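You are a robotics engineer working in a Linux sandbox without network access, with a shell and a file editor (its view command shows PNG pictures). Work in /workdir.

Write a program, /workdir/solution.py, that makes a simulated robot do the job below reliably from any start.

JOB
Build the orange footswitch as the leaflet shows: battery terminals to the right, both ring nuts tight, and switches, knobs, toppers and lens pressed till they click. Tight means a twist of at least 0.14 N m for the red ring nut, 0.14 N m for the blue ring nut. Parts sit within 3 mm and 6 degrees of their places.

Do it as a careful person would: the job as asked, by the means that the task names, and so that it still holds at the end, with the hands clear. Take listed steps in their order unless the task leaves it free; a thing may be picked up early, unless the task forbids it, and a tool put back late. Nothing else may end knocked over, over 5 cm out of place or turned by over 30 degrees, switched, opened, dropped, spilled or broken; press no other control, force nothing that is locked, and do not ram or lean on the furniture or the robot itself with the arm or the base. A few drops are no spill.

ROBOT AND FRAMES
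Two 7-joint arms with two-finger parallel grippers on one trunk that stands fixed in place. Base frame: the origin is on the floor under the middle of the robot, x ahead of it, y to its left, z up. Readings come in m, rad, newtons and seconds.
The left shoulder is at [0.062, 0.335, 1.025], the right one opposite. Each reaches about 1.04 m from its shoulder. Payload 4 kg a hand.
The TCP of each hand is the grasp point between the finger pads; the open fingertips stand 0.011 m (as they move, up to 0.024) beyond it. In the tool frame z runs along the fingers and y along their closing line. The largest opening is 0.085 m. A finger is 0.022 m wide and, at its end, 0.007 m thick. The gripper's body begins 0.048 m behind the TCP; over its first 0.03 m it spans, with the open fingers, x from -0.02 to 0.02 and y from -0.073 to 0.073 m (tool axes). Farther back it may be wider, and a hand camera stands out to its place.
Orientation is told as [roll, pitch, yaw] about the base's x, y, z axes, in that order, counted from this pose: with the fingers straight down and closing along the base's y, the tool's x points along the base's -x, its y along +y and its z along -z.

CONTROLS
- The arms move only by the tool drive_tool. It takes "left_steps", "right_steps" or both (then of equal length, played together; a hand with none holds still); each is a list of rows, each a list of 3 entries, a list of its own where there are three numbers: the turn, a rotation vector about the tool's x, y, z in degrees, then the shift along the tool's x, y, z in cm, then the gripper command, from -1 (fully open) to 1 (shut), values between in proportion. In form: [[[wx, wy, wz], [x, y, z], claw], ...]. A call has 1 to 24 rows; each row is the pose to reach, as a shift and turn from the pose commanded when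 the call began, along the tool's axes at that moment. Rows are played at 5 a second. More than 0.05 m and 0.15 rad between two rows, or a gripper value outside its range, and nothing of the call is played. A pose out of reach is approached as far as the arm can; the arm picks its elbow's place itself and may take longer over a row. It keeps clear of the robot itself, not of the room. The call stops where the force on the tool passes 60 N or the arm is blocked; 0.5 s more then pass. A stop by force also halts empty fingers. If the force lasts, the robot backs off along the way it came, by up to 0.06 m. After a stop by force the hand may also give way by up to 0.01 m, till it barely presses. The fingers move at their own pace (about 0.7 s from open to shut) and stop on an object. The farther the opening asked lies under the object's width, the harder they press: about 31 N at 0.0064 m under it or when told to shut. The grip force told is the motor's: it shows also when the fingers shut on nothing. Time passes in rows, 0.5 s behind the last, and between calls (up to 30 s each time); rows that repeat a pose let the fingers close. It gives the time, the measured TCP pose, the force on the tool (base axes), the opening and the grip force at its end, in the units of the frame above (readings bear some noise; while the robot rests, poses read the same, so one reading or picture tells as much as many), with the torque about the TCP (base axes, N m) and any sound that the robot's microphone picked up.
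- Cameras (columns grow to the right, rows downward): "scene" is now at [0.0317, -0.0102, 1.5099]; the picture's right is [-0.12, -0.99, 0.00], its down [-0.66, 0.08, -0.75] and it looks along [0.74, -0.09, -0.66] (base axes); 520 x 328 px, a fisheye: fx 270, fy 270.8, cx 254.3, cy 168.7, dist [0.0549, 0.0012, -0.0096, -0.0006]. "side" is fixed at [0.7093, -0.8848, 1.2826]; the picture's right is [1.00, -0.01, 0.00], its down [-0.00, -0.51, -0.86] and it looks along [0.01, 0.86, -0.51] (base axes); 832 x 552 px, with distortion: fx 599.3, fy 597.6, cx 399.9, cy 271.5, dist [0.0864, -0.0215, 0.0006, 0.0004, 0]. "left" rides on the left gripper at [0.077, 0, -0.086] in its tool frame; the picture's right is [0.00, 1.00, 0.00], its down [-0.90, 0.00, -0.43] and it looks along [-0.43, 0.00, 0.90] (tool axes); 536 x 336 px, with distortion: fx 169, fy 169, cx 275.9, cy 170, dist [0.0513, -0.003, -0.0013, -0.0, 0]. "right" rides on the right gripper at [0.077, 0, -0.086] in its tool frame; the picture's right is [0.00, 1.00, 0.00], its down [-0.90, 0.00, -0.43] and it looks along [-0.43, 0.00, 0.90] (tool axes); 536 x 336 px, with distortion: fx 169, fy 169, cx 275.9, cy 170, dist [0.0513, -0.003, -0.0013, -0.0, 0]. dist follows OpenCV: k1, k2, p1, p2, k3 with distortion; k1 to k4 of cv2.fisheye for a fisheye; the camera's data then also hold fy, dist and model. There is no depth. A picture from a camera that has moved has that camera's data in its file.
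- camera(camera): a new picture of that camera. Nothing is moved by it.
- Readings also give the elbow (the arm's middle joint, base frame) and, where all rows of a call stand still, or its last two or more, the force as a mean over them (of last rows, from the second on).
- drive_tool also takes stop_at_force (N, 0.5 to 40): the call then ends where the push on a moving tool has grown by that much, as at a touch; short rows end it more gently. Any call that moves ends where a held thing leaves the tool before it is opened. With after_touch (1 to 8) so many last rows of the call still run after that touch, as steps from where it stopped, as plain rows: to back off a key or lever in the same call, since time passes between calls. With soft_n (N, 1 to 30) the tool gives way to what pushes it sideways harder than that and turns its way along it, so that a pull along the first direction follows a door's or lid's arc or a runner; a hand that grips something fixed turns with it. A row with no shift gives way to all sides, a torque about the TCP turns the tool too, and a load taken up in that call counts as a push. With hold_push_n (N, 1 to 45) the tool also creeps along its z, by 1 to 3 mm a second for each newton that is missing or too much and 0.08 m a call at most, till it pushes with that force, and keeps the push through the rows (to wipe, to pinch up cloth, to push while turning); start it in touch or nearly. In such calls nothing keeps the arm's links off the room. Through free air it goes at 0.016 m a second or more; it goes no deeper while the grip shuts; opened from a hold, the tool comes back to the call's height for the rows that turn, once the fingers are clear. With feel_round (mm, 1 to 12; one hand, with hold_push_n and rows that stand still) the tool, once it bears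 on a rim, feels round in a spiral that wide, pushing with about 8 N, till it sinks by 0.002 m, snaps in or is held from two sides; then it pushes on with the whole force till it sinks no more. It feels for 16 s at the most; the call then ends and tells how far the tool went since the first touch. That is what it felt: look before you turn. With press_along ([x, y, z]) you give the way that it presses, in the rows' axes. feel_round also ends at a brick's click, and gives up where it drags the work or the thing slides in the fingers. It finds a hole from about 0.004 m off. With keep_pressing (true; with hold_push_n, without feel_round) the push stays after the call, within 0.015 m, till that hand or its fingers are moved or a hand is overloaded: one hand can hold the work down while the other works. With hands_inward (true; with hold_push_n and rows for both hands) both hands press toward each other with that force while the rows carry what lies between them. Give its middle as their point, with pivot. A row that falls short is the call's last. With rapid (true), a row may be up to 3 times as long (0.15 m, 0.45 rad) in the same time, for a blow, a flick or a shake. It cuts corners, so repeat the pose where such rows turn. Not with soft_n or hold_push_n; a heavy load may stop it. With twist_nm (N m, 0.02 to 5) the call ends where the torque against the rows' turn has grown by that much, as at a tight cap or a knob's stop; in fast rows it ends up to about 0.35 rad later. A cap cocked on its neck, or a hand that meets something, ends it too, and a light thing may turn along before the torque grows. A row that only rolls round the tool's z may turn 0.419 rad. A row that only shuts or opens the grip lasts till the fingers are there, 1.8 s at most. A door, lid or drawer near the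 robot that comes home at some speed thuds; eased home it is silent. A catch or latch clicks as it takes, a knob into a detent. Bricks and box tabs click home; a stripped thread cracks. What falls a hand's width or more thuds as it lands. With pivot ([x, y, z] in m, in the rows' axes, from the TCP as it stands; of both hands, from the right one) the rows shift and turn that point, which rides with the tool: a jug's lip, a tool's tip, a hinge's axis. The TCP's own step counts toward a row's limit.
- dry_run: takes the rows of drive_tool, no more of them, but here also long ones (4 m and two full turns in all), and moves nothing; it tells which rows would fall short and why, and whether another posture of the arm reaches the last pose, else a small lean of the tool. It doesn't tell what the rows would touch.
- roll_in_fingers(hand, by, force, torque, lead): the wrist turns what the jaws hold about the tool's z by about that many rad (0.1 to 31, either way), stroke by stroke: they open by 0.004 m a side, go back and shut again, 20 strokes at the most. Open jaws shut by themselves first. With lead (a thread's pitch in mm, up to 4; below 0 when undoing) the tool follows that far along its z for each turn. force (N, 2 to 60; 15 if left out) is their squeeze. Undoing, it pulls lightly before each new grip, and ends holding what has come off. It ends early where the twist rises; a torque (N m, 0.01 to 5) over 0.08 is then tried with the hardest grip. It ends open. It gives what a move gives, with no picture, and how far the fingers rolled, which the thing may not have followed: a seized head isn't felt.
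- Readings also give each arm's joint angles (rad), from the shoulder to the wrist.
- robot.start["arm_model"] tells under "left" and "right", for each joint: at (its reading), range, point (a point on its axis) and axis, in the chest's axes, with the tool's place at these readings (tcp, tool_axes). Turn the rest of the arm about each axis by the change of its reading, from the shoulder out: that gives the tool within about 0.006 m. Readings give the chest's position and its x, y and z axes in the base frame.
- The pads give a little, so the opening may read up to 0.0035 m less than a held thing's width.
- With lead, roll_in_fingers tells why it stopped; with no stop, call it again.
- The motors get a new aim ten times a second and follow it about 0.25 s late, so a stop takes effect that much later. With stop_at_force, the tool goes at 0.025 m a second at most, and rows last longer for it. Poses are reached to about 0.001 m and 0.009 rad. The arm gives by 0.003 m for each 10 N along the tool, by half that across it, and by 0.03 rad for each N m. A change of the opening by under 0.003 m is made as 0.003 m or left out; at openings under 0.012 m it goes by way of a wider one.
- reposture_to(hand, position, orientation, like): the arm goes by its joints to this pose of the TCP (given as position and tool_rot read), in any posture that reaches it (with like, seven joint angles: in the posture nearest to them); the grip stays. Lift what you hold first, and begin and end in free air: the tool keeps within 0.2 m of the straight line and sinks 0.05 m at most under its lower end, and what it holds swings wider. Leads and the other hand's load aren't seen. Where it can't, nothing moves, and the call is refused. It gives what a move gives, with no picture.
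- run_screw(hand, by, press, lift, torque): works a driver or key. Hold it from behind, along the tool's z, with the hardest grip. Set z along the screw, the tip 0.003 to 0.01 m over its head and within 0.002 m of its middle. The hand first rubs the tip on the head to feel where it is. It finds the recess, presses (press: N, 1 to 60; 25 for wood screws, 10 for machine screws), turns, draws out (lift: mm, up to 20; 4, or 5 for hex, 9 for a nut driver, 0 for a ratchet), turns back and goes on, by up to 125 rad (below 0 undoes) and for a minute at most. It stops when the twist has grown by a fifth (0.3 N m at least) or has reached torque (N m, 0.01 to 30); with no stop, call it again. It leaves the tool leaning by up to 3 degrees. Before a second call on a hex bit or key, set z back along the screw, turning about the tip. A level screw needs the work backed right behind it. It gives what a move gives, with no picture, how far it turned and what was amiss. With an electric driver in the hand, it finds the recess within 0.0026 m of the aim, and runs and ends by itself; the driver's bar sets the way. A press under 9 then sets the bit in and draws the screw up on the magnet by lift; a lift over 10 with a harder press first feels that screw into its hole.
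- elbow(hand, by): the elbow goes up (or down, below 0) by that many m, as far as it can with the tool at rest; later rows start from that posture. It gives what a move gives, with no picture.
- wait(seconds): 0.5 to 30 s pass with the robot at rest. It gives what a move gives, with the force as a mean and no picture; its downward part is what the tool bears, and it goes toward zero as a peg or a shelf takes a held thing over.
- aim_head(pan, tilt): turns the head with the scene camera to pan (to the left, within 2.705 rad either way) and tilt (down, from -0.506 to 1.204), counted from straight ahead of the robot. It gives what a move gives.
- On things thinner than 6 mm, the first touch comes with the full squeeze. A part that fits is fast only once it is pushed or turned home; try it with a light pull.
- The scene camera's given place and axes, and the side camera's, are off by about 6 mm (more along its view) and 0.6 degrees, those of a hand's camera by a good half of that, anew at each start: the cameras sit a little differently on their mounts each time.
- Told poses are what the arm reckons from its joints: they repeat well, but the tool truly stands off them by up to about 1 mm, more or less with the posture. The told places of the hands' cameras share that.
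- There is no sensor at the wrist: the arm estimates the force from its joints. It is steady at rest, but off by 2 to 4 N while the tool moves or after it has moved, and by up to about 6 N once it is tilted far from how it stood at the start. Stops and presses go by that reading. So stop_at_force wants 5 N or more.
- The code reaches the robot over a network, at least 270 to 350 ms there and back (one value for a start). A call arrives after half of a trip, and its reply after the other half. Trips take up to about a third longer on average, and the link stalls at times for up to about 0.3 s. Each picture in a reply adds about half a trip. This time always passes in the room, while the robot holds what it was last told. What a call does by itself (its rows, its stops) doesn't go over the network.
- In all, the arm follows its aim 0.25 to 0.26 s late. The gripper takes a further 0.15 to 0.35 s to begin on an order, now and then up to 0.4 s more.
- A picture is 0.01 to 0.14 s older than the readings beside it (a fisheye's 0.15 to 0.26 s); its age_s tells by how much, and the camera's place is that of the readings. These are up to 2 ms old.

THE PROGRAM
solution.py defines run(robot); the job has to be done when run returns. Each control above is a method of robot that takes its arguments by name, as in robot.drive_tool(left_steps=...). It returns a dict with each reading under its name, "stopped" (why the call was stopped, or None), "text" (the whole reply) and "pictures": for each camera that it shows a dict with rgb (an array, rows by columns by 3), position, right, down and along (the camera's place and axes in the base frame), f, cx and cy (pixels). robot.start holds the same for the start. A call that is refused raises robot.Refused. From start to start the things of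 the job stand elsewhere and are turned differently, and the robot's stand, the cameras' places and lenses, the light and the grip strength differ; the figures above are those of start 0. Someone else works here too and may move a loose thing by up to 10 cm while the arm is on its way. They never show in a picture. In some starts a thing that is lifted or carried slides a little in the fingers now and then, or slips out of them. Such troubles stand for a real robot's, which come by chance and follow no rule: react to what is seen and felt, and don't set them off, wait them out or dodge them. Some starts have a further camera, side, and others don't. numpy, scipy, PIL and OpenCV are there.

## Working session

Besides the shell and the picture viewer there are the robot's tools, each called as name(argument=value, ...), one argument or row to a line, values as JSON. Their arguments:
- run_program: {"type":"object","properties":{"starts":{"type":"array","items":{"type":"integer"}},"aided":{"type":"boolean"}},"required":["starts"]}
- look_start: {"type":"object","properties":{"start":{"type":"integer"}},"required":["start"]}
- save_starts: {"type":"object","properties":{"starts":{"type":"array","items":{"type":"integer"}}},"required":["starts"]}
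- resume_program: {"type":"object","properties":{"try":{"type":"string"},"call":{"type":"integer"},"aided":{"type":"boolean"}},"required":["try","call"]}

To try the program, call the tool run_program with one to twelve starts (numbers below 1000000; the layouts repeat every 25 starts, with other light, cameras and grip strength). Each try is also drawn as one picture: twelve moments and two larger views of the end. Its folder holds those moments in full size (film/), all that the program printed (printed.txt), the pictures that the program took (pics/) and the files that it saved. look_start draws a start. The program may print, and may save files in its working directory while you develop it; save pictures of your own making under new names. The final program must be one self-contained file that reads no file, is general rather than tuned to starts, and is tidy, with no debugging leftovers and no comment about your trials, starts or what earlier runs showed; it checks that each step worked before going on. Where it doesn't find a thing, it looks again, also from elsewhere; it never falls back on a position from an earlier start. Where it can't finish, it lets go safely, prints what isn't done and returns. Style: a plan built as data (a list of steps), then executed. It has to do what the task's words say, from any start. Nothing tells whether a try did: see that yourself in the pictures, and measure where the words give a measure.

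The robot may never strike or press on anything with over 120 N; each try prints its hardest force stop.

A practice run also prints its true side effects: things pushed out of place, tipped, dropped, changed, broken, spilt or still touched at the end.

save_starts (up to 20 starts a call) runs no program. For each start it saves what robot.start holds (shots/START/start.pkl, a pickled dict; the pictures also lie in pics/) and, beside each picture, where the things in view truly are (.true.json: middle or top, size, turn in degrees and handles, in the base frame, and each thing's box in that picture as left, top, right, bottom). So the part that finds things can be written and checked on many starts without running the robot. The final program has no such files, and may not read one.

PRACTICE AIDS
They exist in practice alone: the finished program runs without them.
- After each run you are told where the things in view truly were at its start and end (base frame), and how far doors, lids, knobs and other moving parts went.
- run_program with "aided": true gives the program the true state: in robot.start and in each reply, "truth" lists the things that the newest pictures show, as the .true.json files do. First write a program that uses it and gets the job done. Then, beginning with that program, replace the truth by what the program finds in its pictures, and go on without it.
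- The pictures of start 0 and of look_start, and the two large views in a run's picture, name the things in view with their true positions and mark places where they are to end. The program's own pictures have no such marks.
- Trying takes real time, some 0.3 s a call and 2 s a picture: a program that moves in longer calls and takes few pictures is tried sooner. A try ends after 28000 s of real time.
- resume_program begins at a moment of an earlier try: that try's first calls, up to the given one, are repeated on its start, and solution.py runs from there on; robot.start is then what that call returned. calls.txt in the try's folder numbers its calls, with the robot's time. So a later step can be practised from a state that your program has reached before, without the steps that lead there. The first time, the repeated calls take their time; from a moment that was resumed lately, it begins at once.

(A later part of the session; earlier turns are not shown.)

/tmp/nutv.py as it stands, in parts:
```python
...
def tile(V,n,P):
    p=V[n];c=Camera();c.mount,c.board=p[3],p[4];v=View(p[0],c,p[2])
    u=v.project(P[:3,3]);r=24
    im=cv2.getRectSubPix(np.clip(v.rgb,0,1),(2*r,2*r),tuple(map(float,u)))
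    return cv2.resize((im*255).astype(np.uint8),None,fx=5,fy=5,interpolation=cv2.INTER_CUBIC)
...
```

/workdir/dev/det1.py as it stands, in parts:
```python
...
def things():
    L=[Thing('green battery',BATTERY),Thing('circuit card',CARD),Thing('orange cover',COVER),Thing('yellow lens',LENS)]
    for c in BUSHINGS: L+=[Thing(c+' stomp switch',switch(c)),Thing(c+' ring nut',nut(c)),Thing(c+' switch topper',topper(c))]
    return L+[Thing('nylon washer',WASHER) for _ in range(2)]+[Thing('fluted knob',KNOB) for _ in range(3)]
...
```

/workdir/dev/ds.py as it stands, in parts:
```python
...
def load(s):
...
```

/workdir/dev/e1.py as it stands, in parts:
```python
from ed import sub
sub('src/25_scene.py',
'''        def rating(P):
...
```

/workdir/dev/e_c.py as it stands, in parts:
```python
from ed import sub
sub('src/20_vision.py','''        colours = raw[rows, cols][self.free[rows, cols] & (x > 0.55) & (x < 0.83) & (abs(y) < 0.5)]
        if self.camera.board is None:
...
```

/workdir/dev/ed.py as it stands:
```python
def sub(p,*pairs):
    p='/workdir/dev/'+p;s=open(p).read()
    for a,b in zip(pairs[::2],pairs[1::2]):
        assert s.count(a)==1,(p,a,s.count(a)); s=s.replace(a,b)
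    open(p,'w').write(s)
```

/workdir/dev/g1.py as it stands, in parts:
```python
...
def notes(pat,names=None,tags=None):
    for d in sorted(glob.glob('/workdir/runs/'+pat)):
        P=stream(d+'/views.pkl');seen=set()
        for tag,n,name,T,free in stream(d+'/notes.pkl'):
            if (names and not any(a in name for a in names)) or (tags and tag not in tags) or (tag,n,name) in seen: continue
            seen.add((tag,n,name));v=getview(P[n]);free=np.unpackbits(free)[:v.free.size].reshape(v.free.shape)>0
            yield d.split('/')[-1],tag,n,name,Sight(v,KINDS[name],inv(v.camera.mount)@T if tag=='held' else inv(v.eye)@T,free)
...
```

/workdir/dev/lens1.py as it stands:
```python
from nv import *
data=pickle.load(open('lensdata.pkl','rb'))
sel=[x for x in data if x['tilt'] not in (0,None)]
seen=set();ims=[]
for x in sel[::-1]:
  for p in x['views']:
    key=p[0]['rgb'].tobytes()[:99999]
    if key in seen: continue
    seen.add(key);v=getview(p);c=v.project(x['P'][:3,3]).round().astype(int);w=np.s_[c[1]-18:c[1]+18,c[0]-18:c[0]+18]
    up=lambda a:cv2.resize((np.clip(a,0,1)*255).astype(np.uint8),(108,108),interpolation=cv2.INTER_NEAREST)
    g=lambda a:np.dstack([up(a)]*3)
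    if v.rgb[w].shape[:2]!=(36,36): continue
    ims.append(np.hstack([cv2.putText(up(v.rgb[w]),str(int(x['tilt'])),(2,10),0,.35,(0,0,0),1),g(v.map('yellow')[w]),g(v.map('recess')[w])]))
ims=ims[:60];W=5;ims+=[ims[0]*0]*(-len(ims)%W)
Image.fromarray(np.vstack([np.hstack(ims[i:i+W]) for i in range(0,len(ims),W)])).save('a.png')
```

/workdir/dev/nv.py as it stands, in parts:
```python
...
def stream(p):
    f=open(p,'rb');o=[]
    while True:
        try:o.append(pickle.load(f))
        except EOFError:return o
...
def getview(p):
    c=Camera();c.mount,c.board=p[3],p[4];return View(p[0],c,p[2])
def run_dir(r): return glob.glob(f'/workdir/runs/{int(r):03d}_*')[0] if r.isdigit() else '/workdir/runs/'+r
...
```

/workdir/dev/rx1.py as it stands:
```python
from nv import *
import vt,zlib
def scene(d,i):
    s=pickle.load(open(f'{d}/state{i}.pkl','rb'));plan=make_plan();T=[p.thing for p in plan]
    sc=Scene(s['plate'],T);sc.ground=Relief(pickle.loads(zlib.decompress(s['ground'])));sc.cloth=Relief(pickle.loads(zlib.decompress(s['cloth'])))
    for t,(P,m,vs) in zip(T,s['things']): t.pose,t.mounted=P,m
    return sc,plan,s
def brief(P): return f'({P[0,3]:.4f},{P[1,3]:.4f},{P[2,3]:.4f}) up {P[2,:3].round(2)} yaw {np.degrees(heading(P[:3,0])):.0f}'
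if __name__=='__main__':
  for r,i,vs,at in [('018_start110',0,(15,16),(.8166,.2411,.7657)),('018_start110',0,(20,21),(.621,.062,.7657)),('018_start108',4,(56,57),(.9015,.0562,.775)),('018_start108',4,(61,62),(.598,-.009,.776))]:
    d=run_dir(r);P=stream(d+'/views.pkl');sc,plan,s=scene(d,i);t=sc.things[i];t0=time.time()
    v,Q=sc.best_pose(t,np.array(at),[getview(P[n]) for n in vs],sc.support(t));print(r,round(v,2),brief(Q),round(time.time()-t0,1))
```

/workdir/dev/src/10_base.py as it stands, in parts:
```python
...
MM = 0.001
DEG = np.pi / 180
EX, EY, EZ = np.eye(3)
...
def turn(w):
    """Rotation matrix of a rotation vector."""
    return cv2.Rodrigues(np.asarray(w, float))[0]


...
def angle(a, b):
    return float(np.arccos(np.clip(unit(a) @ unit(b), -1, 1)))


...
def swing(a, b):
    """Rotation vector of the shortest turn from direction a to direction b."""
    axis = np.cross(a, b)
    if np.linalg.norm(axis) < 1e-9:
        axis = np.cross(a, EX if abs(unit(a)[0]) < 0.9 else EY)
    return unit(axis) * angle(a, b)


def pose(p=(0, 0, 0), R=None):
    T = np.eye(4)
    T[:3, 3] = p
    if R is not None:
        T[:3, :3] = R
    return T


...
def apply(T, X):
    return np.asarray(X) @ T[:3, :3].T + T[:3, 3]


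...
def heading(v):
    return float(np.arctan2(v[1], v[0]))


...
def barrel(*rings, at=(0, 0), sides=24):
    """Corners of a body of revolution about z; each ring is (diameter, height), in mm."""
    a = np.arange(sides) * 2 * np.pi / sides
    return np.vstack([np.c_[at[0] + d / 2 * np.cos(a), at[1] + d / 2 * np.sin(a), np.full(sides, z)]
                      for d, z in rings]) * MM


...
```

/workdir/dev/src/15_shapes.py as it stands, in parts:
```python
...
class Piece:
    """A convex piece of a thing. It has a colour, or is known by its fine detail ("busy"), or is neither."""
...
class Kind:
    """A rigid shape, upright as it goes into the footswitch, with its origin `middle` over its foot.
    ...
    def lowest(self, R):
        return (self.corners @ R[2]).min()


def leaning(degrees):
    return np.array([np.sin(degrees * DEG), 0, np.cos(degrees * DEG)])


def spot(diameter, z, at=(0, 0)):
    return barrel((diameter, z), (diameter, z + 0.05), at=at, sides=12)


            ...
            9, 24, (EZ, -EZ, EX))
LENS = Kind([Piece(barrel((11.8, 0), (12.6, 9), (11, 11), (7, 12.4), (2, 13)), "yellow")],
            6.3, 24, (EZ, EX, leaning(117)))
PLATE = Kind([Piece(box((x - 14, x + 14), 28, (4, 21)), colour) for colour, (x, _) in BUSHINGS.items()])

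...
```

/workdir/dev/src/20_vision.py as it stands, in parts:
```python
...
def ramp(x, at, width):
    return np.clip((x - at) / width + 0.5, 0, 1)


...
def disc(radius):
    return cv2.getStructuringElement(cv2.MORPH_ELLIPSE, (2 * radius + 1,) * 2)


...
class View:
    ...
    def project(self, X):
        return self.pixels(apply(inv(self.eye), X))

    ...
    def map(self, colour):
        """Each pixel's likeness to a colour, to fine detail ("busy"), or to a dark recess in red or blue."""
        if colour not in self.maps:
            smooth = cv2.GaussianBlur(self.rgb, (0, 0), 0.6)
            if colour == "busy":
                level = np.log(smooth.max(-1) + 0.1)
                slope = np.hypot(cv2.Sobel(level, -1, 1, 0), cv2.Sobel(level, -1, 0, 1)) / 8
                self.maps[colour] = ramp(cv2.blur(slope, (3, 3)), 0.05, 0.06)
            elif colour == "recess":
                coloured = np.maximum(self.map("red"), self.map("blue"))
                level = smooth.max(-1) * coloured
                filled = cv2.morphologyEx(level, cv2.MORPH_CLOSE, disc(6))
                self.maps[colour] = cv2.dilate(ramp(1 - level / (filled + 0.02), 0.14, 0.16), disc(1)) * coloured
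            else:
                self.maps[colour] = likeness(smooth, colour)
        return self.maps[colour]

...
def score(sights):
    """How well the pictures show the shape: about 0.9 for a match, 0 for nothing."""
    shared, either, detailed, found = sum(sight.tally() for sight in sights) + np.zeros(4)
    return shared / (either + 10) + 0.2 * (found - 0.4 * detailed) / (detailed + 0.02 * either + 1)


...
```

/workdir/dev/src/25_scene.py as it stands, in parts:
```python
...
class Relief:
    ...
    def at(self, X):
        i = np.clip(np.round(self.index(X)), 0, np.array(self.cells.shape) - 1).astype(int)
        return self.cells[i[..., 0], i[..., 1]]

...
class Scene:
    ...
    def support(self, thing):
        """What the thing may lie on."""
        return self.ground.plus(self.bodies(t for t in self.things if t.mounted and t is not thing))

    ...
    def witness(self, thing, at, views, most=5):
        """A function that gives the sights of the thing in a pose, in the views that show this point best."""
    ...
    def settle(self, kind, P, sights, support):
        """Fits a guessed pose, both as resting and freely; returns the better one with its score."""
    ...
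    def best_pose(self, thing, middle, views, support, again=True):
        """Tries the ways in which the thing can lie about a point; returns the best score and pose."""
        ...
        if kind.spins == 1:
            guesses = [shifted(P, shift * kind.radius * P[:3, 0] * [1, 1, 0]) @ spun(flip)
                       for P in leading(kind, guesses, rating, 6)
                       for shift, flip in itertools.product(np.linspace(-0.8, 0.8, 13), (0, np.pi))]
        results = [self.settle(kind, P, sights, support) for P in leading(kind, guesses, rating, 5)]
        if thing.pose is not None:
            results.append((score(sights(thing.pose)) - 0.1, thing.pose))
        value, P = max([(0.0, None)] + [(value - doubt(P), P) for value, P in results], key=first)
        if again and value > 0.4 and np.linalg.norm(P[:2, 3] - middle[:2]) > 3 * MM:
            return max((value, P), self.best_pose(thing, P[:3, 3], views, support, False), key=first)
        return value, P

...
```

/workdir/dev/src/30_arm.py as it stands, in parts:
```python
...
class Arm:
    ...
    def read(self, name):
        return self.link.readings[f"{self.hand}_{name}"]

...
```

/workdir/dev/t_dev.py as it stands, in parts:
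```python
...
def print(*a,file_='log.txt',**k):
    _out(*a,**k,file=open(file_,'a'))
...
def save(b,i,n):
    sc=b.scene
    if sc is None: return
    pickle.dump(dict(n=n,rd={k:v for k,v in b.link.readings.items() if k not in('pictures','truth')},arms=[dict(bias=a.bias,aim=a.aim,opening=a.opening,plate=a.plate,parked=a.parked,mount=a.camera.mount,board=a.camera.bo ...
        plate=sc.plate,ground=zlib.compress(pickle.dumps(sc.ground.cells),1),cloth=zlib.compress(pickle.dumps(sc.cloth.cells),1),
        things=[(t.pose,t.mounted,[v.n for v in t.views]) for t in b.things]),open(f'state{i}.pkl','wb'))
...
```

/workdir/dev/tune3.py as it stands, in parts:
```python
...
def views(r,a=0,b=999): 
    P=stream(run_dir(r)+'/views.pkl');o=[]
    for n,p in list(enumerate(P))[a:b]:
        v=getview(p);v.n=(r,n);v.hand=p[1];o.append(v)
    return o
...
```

View /workdir/dev/a.png

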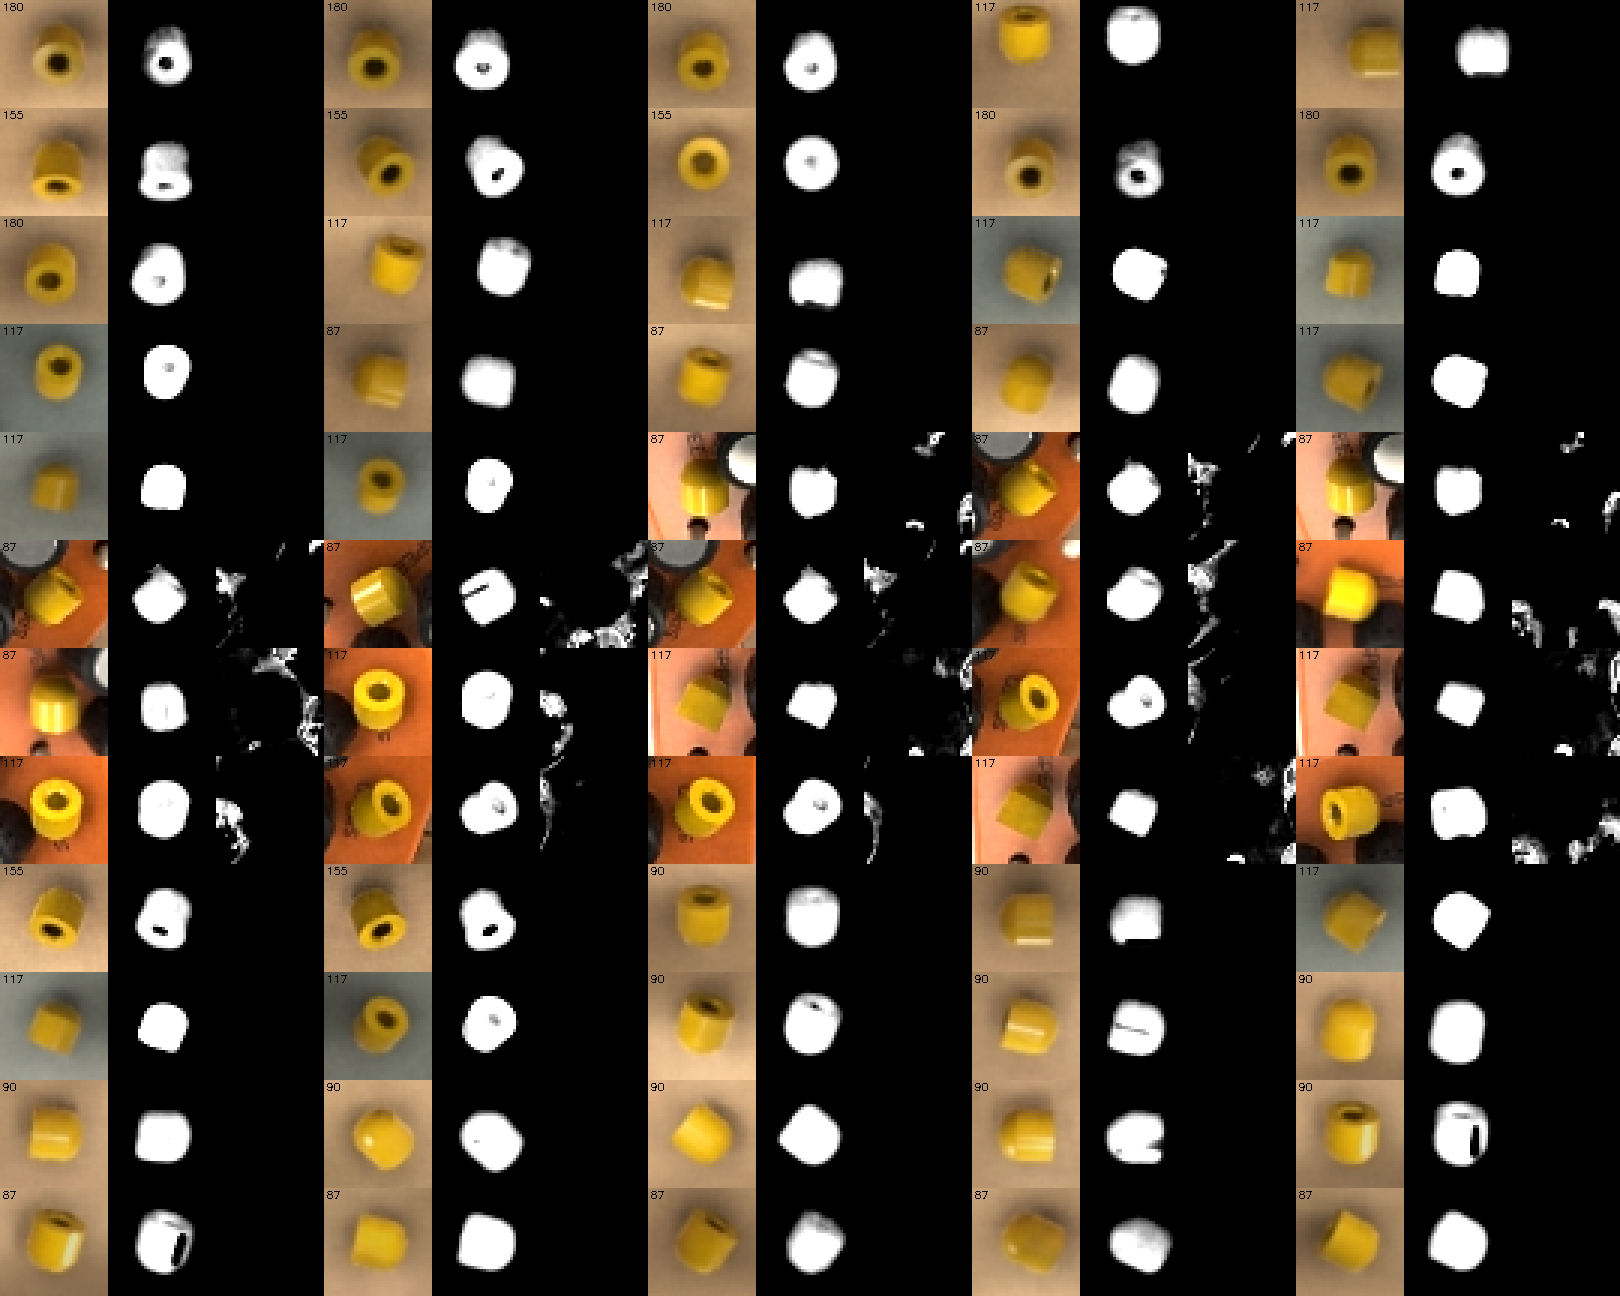

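```bash
cd /workdir/dev; cat > e2.py <<'E'
from ed import sub
sub('src/20_vision.py',
'''        """Each pixel's likeness to a colour, to fine detail ("busy"), or to a dark recess in red or blue."""''',
'''        """Each pixel's likeness to a colour, to fine detail ("busy"), or to a dark recess in a bright colour."""''',
'''                coloured = np.maximum(self.map("red"), self.map("blue"))
''','''                coloured = np.max([self.map("red"), self.map("blue"),
                                   cv2.morphologyEx(self.map("yellow"), cv2.MORPH_CLOSE, disc(4))], 0)
''')
sub('src/15_shapes.py',
'''LENS = Kind([Piece(barrel((11.8, 0), (12.6, 9), (11, 11), (7, 12.4), (2, 13)), "yellow")],
            6.3, 24, (EZ, EX, leaning(117)))
''','''LENS = Kind([Piece(barrel((11.8, 0), (12.6, 9), (11, 11), (7, 12.4), (2, 13)), "yellow"),
             Piece(spot(6, -0.05), "recess")], 6.3, 24, (EZ, EX, leaning(117), leaning(155), -EZ))
''')
E
python3 e2.py; cat > lens2.py <<'E'
from rx1 import *
data=pickle.load(open('lensdata.pkl','rb'))
sc,plan,s=scene(run_dir('028_start8022'),14);t=sc.things[14]
ims=[];bad=0
for x in data:
    name=x['run'];d='/workdir/runs/'+name
    try: sc,plan,s=scene(d,14)
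    except Exception: sc,plan,s=scene(run_dir('028_start8022'),14)
    t=sc.things[14];t.pose=None;views=[getview(p) for p in x['views']];t0=time.time()
    v,Q=sc.best_pose(t,x['P'][:3,3],views,sc.support(t))
    tilt=np.degrees(angle(Q[:3,2],EZ));ok=x['tilt'] is None or abs(tilt-x['tilt'])<15;bad+=not ok
    if x['tilt']!=0 or not ok or v<0.8: print('  ' if ok else '!!',name,len(views),x['tilt'],round(tilt),round(v,2),'axis',round(np.degrees(heading(Q[:3,2]))),'was',round(np.degrees(angle(x['P'][:3,2],EZ))),round(np.degrees(heading(x['P'][:3,2]))),round(time.time()-t0,1))
    if x['tilt']!=0:
        for q in sc.witness(t,Q[:3,3],views)(Q): ims.append(tile(q,100,txt=f"{x['tilt']:.0f} {tilt:.0f}"))
print('bad',bad,len(data))
W=16;ims+=[ims[0]*0]*(-len(ims)%W)
Image.fromarray(np.vstack([np.hstack(ims[i:i+W]) for i in range(0,len(ims),W)])).save('b.png')
E
python3 lens2.py; python3 lens1.py
```

```text
   017_start101 2 87.0 90 1.0 axis 40 was 90 38 0.2
   017_start101 2 90.0 90 0.93 axis 20 was 90 20 0.2
!! 017_start119 2 0.0 117 0.87 axis 14 was 117 10 0.2
   018_start122 2 117.0 117 0.93 axis 61 was 117 61 0.2
   018_start122 3 117.0 117 0.98 axis 61 was 117 61 0.3
   018_start122 2 87.0 90 0.96 axis 91 was 90 90 0.2
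   018_start122 2 90.0 90 0.88 axis 114 was 117 131 0.2
   018_start122 3 90.0 90 0.91 axis 113 was 90 112 0.3
!! 018_start122 2 87.0 117 0.82 axis 37 was 90 100 0.2
   018_start122 2 87.0 90 0.92 axis 93 was 0 6 0.2
   018_start122 2 90.0 90 0.92 axis -90 was 90 -94 0.2
   018_start122 2 87.0 90 0.81 axis -52 was 90 -91 0.2
   018_start122 2 90.0 90 0.9 axis 36 was 90 -144 0.2
   018_start122 2 87.0 90 0.93 axis 41 was 117 -141 0.2
   018_start122 3 87.0 90 0.93 axis 38 was 90 40 0.3
   018_start122 2 87.0 90 0.91 axis 37 was 90 37 0.2
   018_start122 2 90.0 90 0.93 axis 133 was 90 134 0.2
   018_start122 2 87.0 90 0.86 axis 140 was 117 152 0.2
   018_start122 3 87.0 90 0.89 axis 138 was 90 139 0.3
   018_start122 2 87.0 90 0.93 axis 123 was 90 122 0.2
   018_start122 2 90.0 90 0.94 axis 128 was 90 131 0.2
   018_start122 2 90.0 90 0.91 axis 129 was 90 127 0.2
   018_start122 2 90.0 90 0.92 axis -63 was 90 -62 0.2
   018_start122 2 90.0 90 0.97 axis -72 was 90 -72 0.2
   023_start122 2 117.0 117 0.93 axis 62 was 117 61 0.2
   023_start122 3 117.0 117 0.98 axis 61 was 117 61 0.3
   023_start122 2 90.0 90 0.92 axis 94 was 90 93 0.2
!! 023_start305 2 155.0 180 0.91 axis 178 was 0 -6 0.2
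   023_start305 2 117.0 117 0.94 axis 56 was 117 56 0.2
   023_start305 3 117.0 117 0.97 axis 58 was 117 58 0.3
   023_start305 2 117.0 117 0.93 axis 56 was 117 63 0.2
   023_start305 3 117.0 117 0.98 axis 60 was 117 60 0.3
   023_start305 2 117.0 117 0.95 axis 61 was 117 58 0.2
   023_start305 3 117.0 117 0.99 axis 64 was 117 64 0.3
   023_start305 2 87.0 97 0.93 axis 77 was 70 -111 0.3
   023_start305 3 87.0 96 0.93 axis 76 was 97 77 0.4
   023_start305 2 87.0 97 0.92 axis 80 was 0 4 0.2
!! 023_start305 2 87.0 0 0.86 axis -2 was 0 -1 0.2
   023_start305 2 87.0 97 0.92 axis 78 was 0 -4 0.3
   028_start8022 2 117.0 117 0.96 axis 62 was 117 60 0.2
   028_start8022 3 117.0 117 1.0 axis 63 was 117 62 0.3
   028_start8022 2 87.0 90 0.96 axis 91 was 117 98 0.2
   028_start8022 3 87.0 90 0.95 axis 91 was 90 93 0.3
   9022 (659, 661) 2 117 117 0.98 axis 63 was 0 0 0.2
   9022 (659, 661, 666) 3 117 117 0.99 axis 63 was 0 0 0.3
!! 9022 (689, 693) 2 117 90 0.9 axis 90 was 0 0 0.3
   9022 (720, 724) 2 180 180 0.87 axis 177 was 0 0 0.2
   9022 (720, 724, 731) 3 180 180 0.92 axis 176 was 0 0 0.3
   9022 (752, 754) 2 155 155 0.98 axis 91 was 0 0 0.2
   9022 (752, 754, 758) 3 155 155 0.99 axis 97 was 0 0 0.3
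!! 9022 (776, 781) 2 117 90 0.94 axis 88 was 0 0 0.3
!! 9022 (806, 810) 2 180 155 0.87 axis -122 was 0 0 0.2
!! 9022 (806, 810, 814) 3 180 155 0.9 axis -126 was 0 0 0.3
bad 8 97
```

View /workdir/dev/b.png

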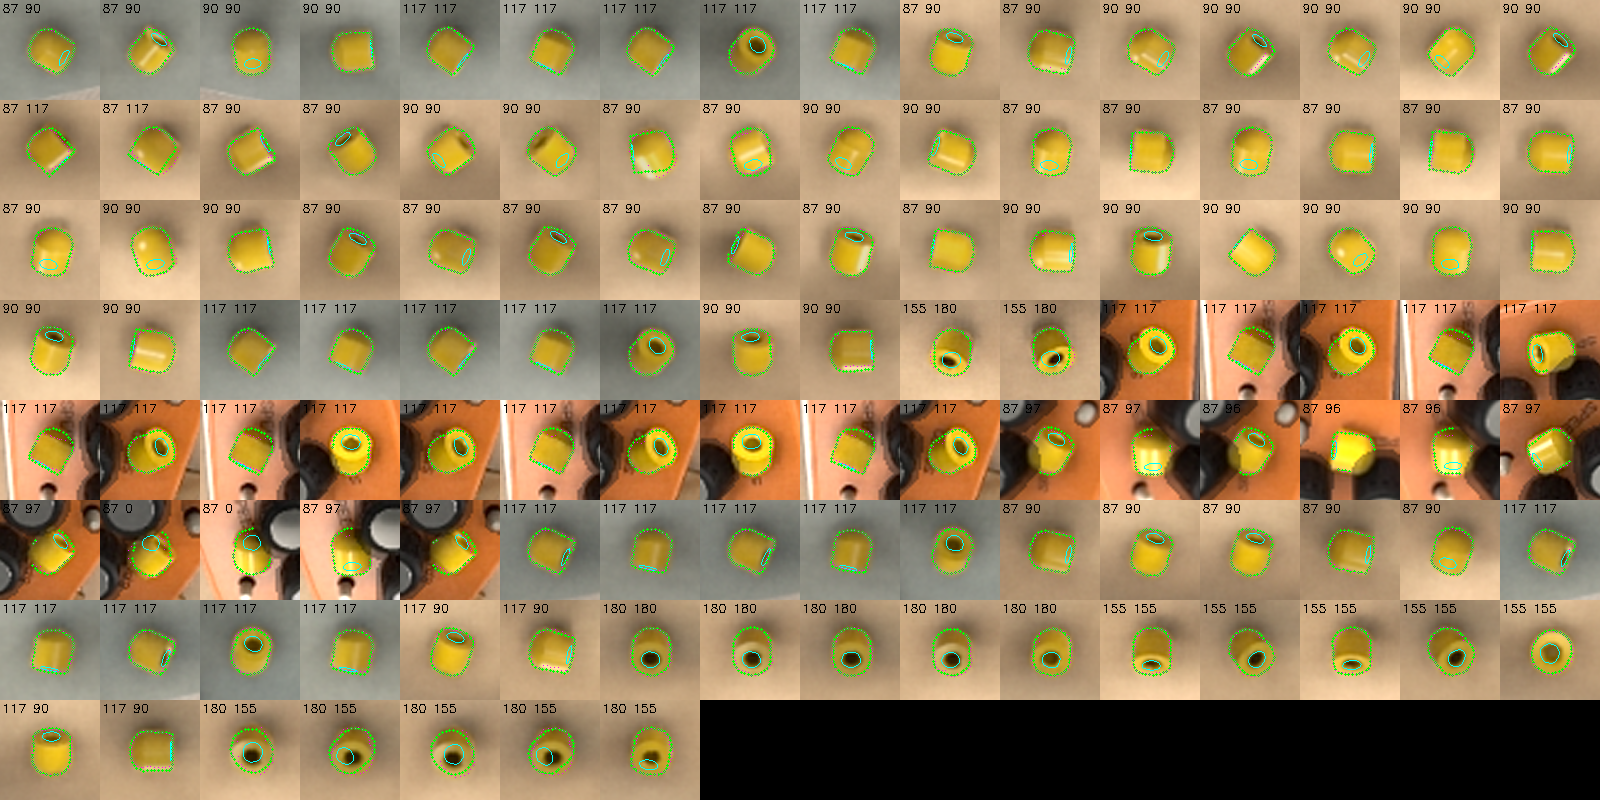

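View /workdir/dev/a.png

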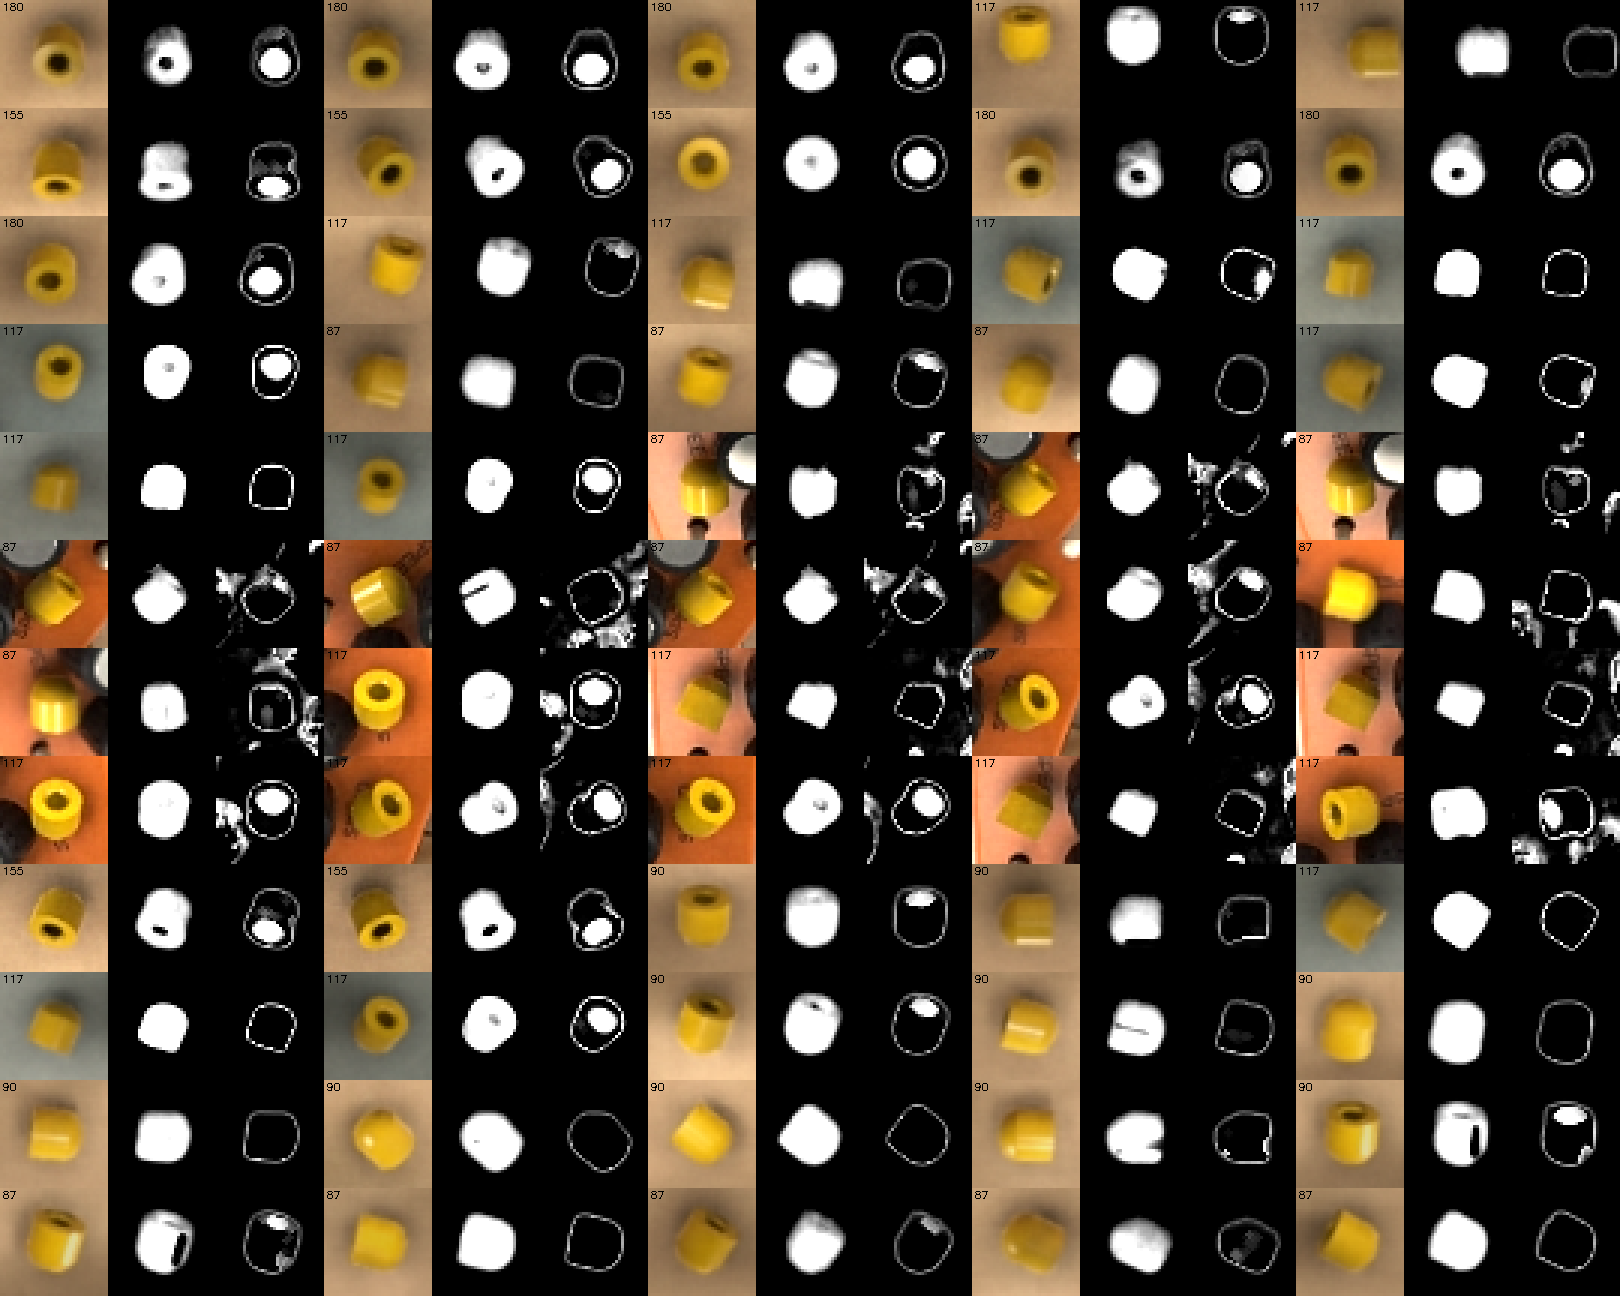

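```bash
cd /workdir/dev; cat > alldata.py <<'E'
from nv import *
import os
data=[]
for d in sorted(glob.glob('/workdir/runs/*')):
    if not os.path.exists(d+'/notes.pkl') or not os.path.exists(d+'/log.txt'): continue
    L=open(d+'/log.txt').read().split('\n')
    try: NN=stream(d+'/notes.pkl');P=stream(d+'/views.pkl')
    except Exception as e: continue
    step=0;ex=[]
    for i,l in enumerate(L):
        if l.startswith('===== ') and l.split()[1].isdigit(): step=int(l.split()[1])
        if l.startswith('examine ') and 'False' not in l: ex.append((l,L[i+1],step))
    groups=[list(g) for k,g in itertools.groupby([n for n in NN if n[0]=='exam'],key=lambda n:n[3].tobytes())]
    if len(groups)!=len(ex): print('skip',d,len(groups),len(ex));continue
    for g,(l,t,step) in zip(groups,ex):
        if 'TRUE' not in t or not os.path.exists(f'{d}/state{step}.pkl'): continue
        err=np.array(re.findall(r'\[(.*?)\]',t)[0].split(),float)
        data.append(dict(run=d.split('/')[-1],ns=[n[1] for n in g],P=g[0][3],tilt=float(re.findall(r'tilt (\S+)',t)[0]),err=err,name=g[0][2],step=step,line=l))
pickle.dump(data,open('alldata.pkl','wb'));print(len(data),collections.Counter(x['name'] for x in data))
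E
python3 alldata.py; cat > reg.py <<'E'
# reg.py NAMEPART.. : re-fit all logged examinations, compare with the true tilt and place
from rx1 import *
from multiprocessing import Pool
data=[x for x in pickle.load(open('alldata.pkl','rb')) if any(a in x['name'] for a in sys.argv[1:])]
def job(run):
    d='/workdir/runs/'+run;P=stream(d+'/views.pkl');out=[]
    for x in data:
        if x['run']!=run: continue
        sc,plan,s=scene(d,x['step']);t=sc.things[x['step']]
        if t.name!=x['name']: continue
        k=t.kind;mid=np.array([k.corners.min(0),k.corners.max(0)]).mean(0);true=apply(x['P'],mid)-x['err']*MM
        for q in sc.things:
            if q is not t and q.pose is not None and q.kind is k and np.linalg.norm(q.pose[:3,3]-true)<.012: q.pose=None
        t.pose,t.mounted=None,False;views=[getview(P[n]) for n in x['ns']];t0=time.process_time()
        v,Q=sc.best_pose(t,x['P'][:3,3]+[.0015,-.001,0],views,sc.support(t))
        if Q is None: out.append((x,v,999,999,0));continue
        out.append((x,v,np.degrees(angle(Q[:3,2],EZ)),np.linalg.norm((apply(Q,mid)-true)[:2])/MM,time.process_time()-t0))
    return out
if __name__=='__main__':
    res=sum(Pool(4).map(job,sorted({x['run'] for x in data})),[]);bad=0
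    for x,v,tilt,e,_ in res:
        if abs(tilt-x['tilt'])>15 or e>3.5:
            bad+=1;print(x['run'],x['name'],x['ns'],'true',x['tilt'],'now',round(tilt),round(v,2),round(e,1),'was',round(np.degrees(angle(x['P'][:3,2],EZ))),x['line'].split('(')[0].split()[-1])
    print('bad',bad,'of',len(res),'mean score',np.mean([r[1] for r in res]).round(3),'p5',np.percentile([r[1] for r in res],5).round(2),'cpu',np.mean([r[4] for r in res]).round(2))
E
nproc; time python3 reg.py topper
```

```text
skip /workdir/runs/010_start5 0 3
skip /workdir/runs/011_start5 0 2
skip /workdir/runs/012_start5 0 2
skip /workdir/runs/013_start5 0 8
skip /workdir/runs/014_start5 0 7
skip /workdir/runs/015_start5 0 12
skip /workdir/runs/018_start330 16 17
1189 Counter({'cover': 167, 'knob': 150, 'red switch': 142, 'blue switch': 126, 'battery': 122, 'washer': 105, 'lens': 87, 'card': 85, 'blue topper': 58, 'red topper': 53, 'red ring nut': 51, 'blue ring nut': 43})
2
bad 0 of 111 mean score 0.95 p5 0.88 cpu 0.28
real	0m23.310s
user	0m40.982s
sys	0m1.139s
```

```bash
cd /workdir/dev; sed -i 's/Pool(4)/Pool(2)/' reg.py; time python3 reg.py e a n b > reg_before.txt; cat reg_before.txt; cat > e3.py <<'E'
from ed import sub
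sub('src/20_vision.py',
'''cv2.dilate(ramp(1 - level / (filled + 0.02), 0.14, 0.16), disc(1)) * coloured''','''cv2.dilate(ramp((filled - level) / (filled + 0.02), 0.12, 0.16), disc(1)) * coloured''')
sub('src/25_scene.py',
'''np.linalg.norm(P[:2, 3] - middle[:2]) > 3 * MM:''','''np.linalg.norm(P[:2, 3] - middle[:2]) > min(3 * MM, 0.08 * kind.radius):''')
E
python3 e3.py;  python3 lens2.py | grep '!!\|bad\|018_start122 2 90.0'
```

```text
017_start109 red switch [21, 20] true 90.0 now 90 0.93 31.9 was 90 0.93
017_start114 red switch [20, 21] true 117.0 now 103 0.97 21.7 was 99 0.98
017_start114 red switch [20, 21, 22] true 117.0 now 102 0.97 21.7 was 102 0.97
017_start114 knob [110, 109] true 87.0 now 180 0.78 2.3 was 180 0.78
018_start108 knob [117, 118] true 0.0 now 90 0.31 225.6 was 90 0.29
018_start112 cover [45, 46] true 0.0 now 16 0.63 56.1 was 13 0.53
018_start115 red switch [26, 25] true 90.0 now 91 0.96 3.7 was 92 0.97
018_start122 lens [118, 117] true 87.0 now 117 0.91 1.2 was 90 0.91
018_start122 lens [123, 122] true 90.0 now 117 0.85 0.8 was 117 0.85
018_start122 lens [127, 126] true 87.0 now 117 0.82 0.3 was 90 0.84
018_start122 lens [136, 135] true 87.0 now 117 0.8 1.0 was 90 0.83
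018_start122 lens [164, 163] true 87.0 now 117 0.82 0.7 was 117 0.86
018_start122 lens [164, 163, 165] true 87.0 now 0 0.85 0.6 was 90 0.89
018_start122 lens [168, 167] true 87.0 now 0 0.87 1.6 was 90 0.88
018_start122 lens [170, 171] true 90.0 now 117 0.89 0.6 was 90 0.86
022_start112 cover [14, 15] true 0.0 now 90 0.79 10.9 was 5 0.61
023_start110 cover [48, 49] true 7.0 now 6 0.79 27.2 was 6 0.79
023_start305 lens [235, 236] true 87.0 now 0 0.86 2.0 was 0 0.86
023_start330 red ring nut [122, 120, 121] true 74.0 now 114 0.49 1.7 was 115 0.48
023_start330 red ring nut [132, 133] true 74.0 now 999 0.0 999 was 5 0.88
023_start330 red ring nut [132, 133, 134] true 74.0 now 999 0.0 999 was 3 0.88
023_start330 red ring nut [137, 138] true 74.0 now 0 0.83 104.2 was 0 0.83
023_start330 red ring nut [153, 154] true 180.0 now 0 0.86 0.8 was 0 0.86
023_start330 red ring nut [158, 157] true 180.0 now 0 0.94 0.7 was 0 0.94
023_start330 red ring nut [174, 175] true 180.0 now 0 0.14 1.5 was 0 0.14
028_start8014 knob [97, 98, 99] true 87.0 now 180 0.66 1.5 was 180 0.65
028_start8014 knob [101, 102] true 87.0 now 180 0.63 0.3 was 180 0.63
028_start8014 knob [101, 102, 103] true 87.0 now 180 0.65 0.5 was 180 0.65
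028_start8014 knob [107, 106] true 87.0 now 180 0.81 0.4 was 180 0.81
028_start8020 battery [20, 19] true 180.0 now 0 0.77 1.3 was 0 0.77
028_start8020 battery [21, 20, 19] true 180.0 now 0 0.82 1.2 was 0 0.82
028_start8020 battery [25, 26] true 180.0 now 0 0.92 1.6 was 0 0.92
028_start8022 lens [127, 126] true 87.0 now 117 0.9 1.3 was 117 0.91
bad 33 of 1189 mean score 0.911 p5 0.74 cpu 0.33
   018_start122 2 90.0 90 0.87 axis 115 was 117 131 0.2
!! 018_start122 2 87.0 155 0.81 axis -176 was 90 100 0.2
!! 018_start122 2 87.0 0 0.91 axis 11 was 0 6 0.2
   018_start122 2 90.0 90 0.92 axis -90 was 90 -94 0.2
   018_start122 2 90.0 90 0.9 axis 35 was 90 -144 0.3
   018_start122 2 90.0 90 0.9 axis 133 was 90 134 0.2
   018_start122 2 90.0 90 0.94 axis 132 was 90 131 0.2
   018_start122 2 90.0 90 0.9 axis 129 was 90 127 0.2
   018_start122 2 90.0 90 0.9 axis -63 was 90 -62 0.2
   018_start122 2 90.0 90 0.96 axis -72 was 90 -72 0.2
!! 023_start305 2 87.0 0 0.86 axis -2 was 0 -1 0.2
!! 9022 (689, 693) 2 117 90 0.89 axis 90 was 0 0 0.3
!! 9022 (776, 781) 2 117 90 0.94 axis 88 was 0 0 0.3
bad 5 97
real	4m19.349s
user	8m9.137s
sys	0m3.460s
```

```bash
cd /workdir/dev; cat > lens3.py <<'E'
from rx1 import *
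data=pickle.load(open('lensdata.pkl','rb'));ims=[]
for x in data:
    if x['run'] not in('018_start122','023_start305','017_start119'): continue
    sc,plan,s=scene('/workdir/runs/'+x['run'],14)
    t=sc.things[14];t.pose=None;views=[getview(p) for p in x['views']];sup=sc.support(t)
    v,Q=sc.best_pose(t,x['P'][:3,3]+[.0015,-.001,0],views,sup)
    si=sc.witness(t,Q[:3,3],views);res=[];lev=sup.at(Q[:3,3])
    for up in LENS.rests:
        R=turn(swing(up,EZ))
        for yaw in np.arange(0,360 if abs(up[2])<.99 else 1,30)*DEG:
            res.append(sc.settle(LENS,pose([*Q[:2,3],lev-LENS.lowest(R)],turn(yaw*EZ)@R),si,sup))
    res.sort(key=first,reverse=True);f=lambda v,Q:f'{v:.2f}/{np.degrees(angle(Q[:3,2],EZ)):.0f}/{np.degrees(heading(Q[:3,2])):.0f}'
    others=[r for r in res if angle(r[1][:3,2],res[0][1][:3,2])>1]
    odd=angle(Q[:3,2],res[0][1][:3,2])>.6 or abs(np.degrees(angle(Q[:3,2],EZ))-x['tilt'])>35
    print('!!' if odd else '  ',x['run'],len(views),x['tilt'],'found',f(v,Q),'best',f(*res[0]),'next',f(*others[0]))
    if odd or res[0][0]-others[0][0]<.025:
        for W in (Q,res[0][1]):
            for q in si(W)[:2]: ims.append(tile(q,130,txt=f(score(si(W)),W)))
        for q in si(W)[:2]:
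            c=q.view.project(Q[:3,3]).round().astype(int);w=np.s_[c[1]-14:c[1]+14,c[0]-14:c[0]+14]
            ims.append(np.dstack([cv2.resize((q.view.map('recess')[w]*255).astype(np.uint8),(130,130),interpolation=0)]*3))
W=12;ims+=[ims[0]*0]*(-len(ims)%W)
Image.fromarray(np.vstack([np.hstack(ims[i:i+W]) for i in range(0,len(ims),W)])).save('b.png')
E
python3 lens3.py
```

```text
!! 017_start119 2 0.0 found 0.87/0/-1 best 0.88/117/19 next 0.87/0/-1
   017_start119 3 0.0 found 0.90/0/-0 best 0.90/0/-0 next 0.87/90/-32
   018_start122 2 117.0 found 0.89/117/61 best 0.92/117/58 next 0.87/90/-13
   018_start122 3 117.0 found 0.97/117/59 best 1.00/117/58 next 0.86/0/5
   018_start122 2 87.0 found 0.96/90/91 best 0.98/90/88 next 0.91/90/-70
   018_start122 2 90.0 found 0.87/90/114 best 0.89/90/115 next 0.82/117/3
   018_start122 3 90.0 found 0.91/90/113 best 0.93/90/118 next 0.84/90/-67
!! 018_start122 2 87.0 found 0.80/155/170 best 0.83/155/-178 next 0.82/90/89
!! 018_start122 2 87.0 found 0.91/0/7 best 0.93/90/90 next 0.91/0/11
!! 018_start122 2 90.0 found 0.92/90/-88 best 0.95/90/88 next 0.94/90/-90
   018_start122 2 87.0 found 0.81/90/-47 best 0.83/90/-44 next 0.82/155/169
   018_start122 2 90.0 found 0.90/90/35 best 0.92/90/35 next 0.89/90/-143
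   018_start122 2 87.0 found 0.89/90/41 best 0.91/90/42 next 0.86/0/1
   018_start122 3 87.0 found 0.91/90/39 best 0.93/90/40 next 0.87/0/-3
   018_start122 2 87.0 found 0.92/90/36 best 0.93/90/37 next 0.87/117/-145
   018_start122 2 90.0 found 0.90/90/132 best 0.92/90/132 next 0.87/155/-178
   018_start122 2 87.0 found 0.84/90/140 best 0.87/90/138 next 0.83/90/-10
   018_start122 3 87.0 found 0.87/90/138 best 0.89/90/139 next 0.86/90/-41
   018_start122 2 87.0 found 0.92/90/123 best 0.94/90/123 next 0.87/90/-63
   018_start122 2 90.0 found 0.94/90/132 best 0.96/90/128 next 0.86/90/-42
   018_start122 2 90.0 found 0.90/90/129 best 0.93/90/130 next 0.85/0/1
   018_start122 2 90.0 found 0.90/90/-62 best 0.93/90/-62 next 0.86/155/-95
   018_start122 2 90.0 found 0.97/90/-70 best 0.99/90/-69 next 0.89/0/-1
   018_start122 2 0.0 found 0.88/0/-2 best 0.88/0/-2 next 0.85/90/122
   023_start305 2 0.0 found 0.91/0/8 best 0.91/0/8 next 0.87/117/-1
   023_start305 2 155.0 found 0.98/155/62 best 1.00/155/62 next 0.83/90/48
   023_start305 2 117.0 found 0.95/117/54 best 0.97/117/58 next 0.83/90/-121
   023_start305 3 117.0 found 0.97/117/58 best 0.99/117/58 next 0.85/90/-125
   023_start305 2 117.0 found 0.93/117/63 best 0.95/117/60 next 0.79/90/-131
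   023_start305 3 117.0 found 0.98/117/60 best 1.00/117/60 next 0.84/90/-123
   023_start305 2 117.0 found 0.95/117/65 best 0.97/117/65 next 0.81/90/-124
   023_start305 3 117.0 found 0.99/117/64 best 1.01/117/64 next 0.86/90/-122
   023_start305 2 87.0 found 0.93/97/76 best 0.95/96/76 next 0.91/72/-110
   023_start305 3 87.0 found 0.92/87/79 best 0.95/96/75 next 0.89/88/-109
   023_start305 2 87.0 found 0.91/97/81 best 0.93/97/79 next 0.89/87/-101
!! 023_start305 2 87.0 found 0.86/0/-2 best 0.90/97/76 next 0.87/97/-3
   023_start305 2 87.0 found 0.92/97/78 best 0.94/97/75 next 0.90/101/-131
```

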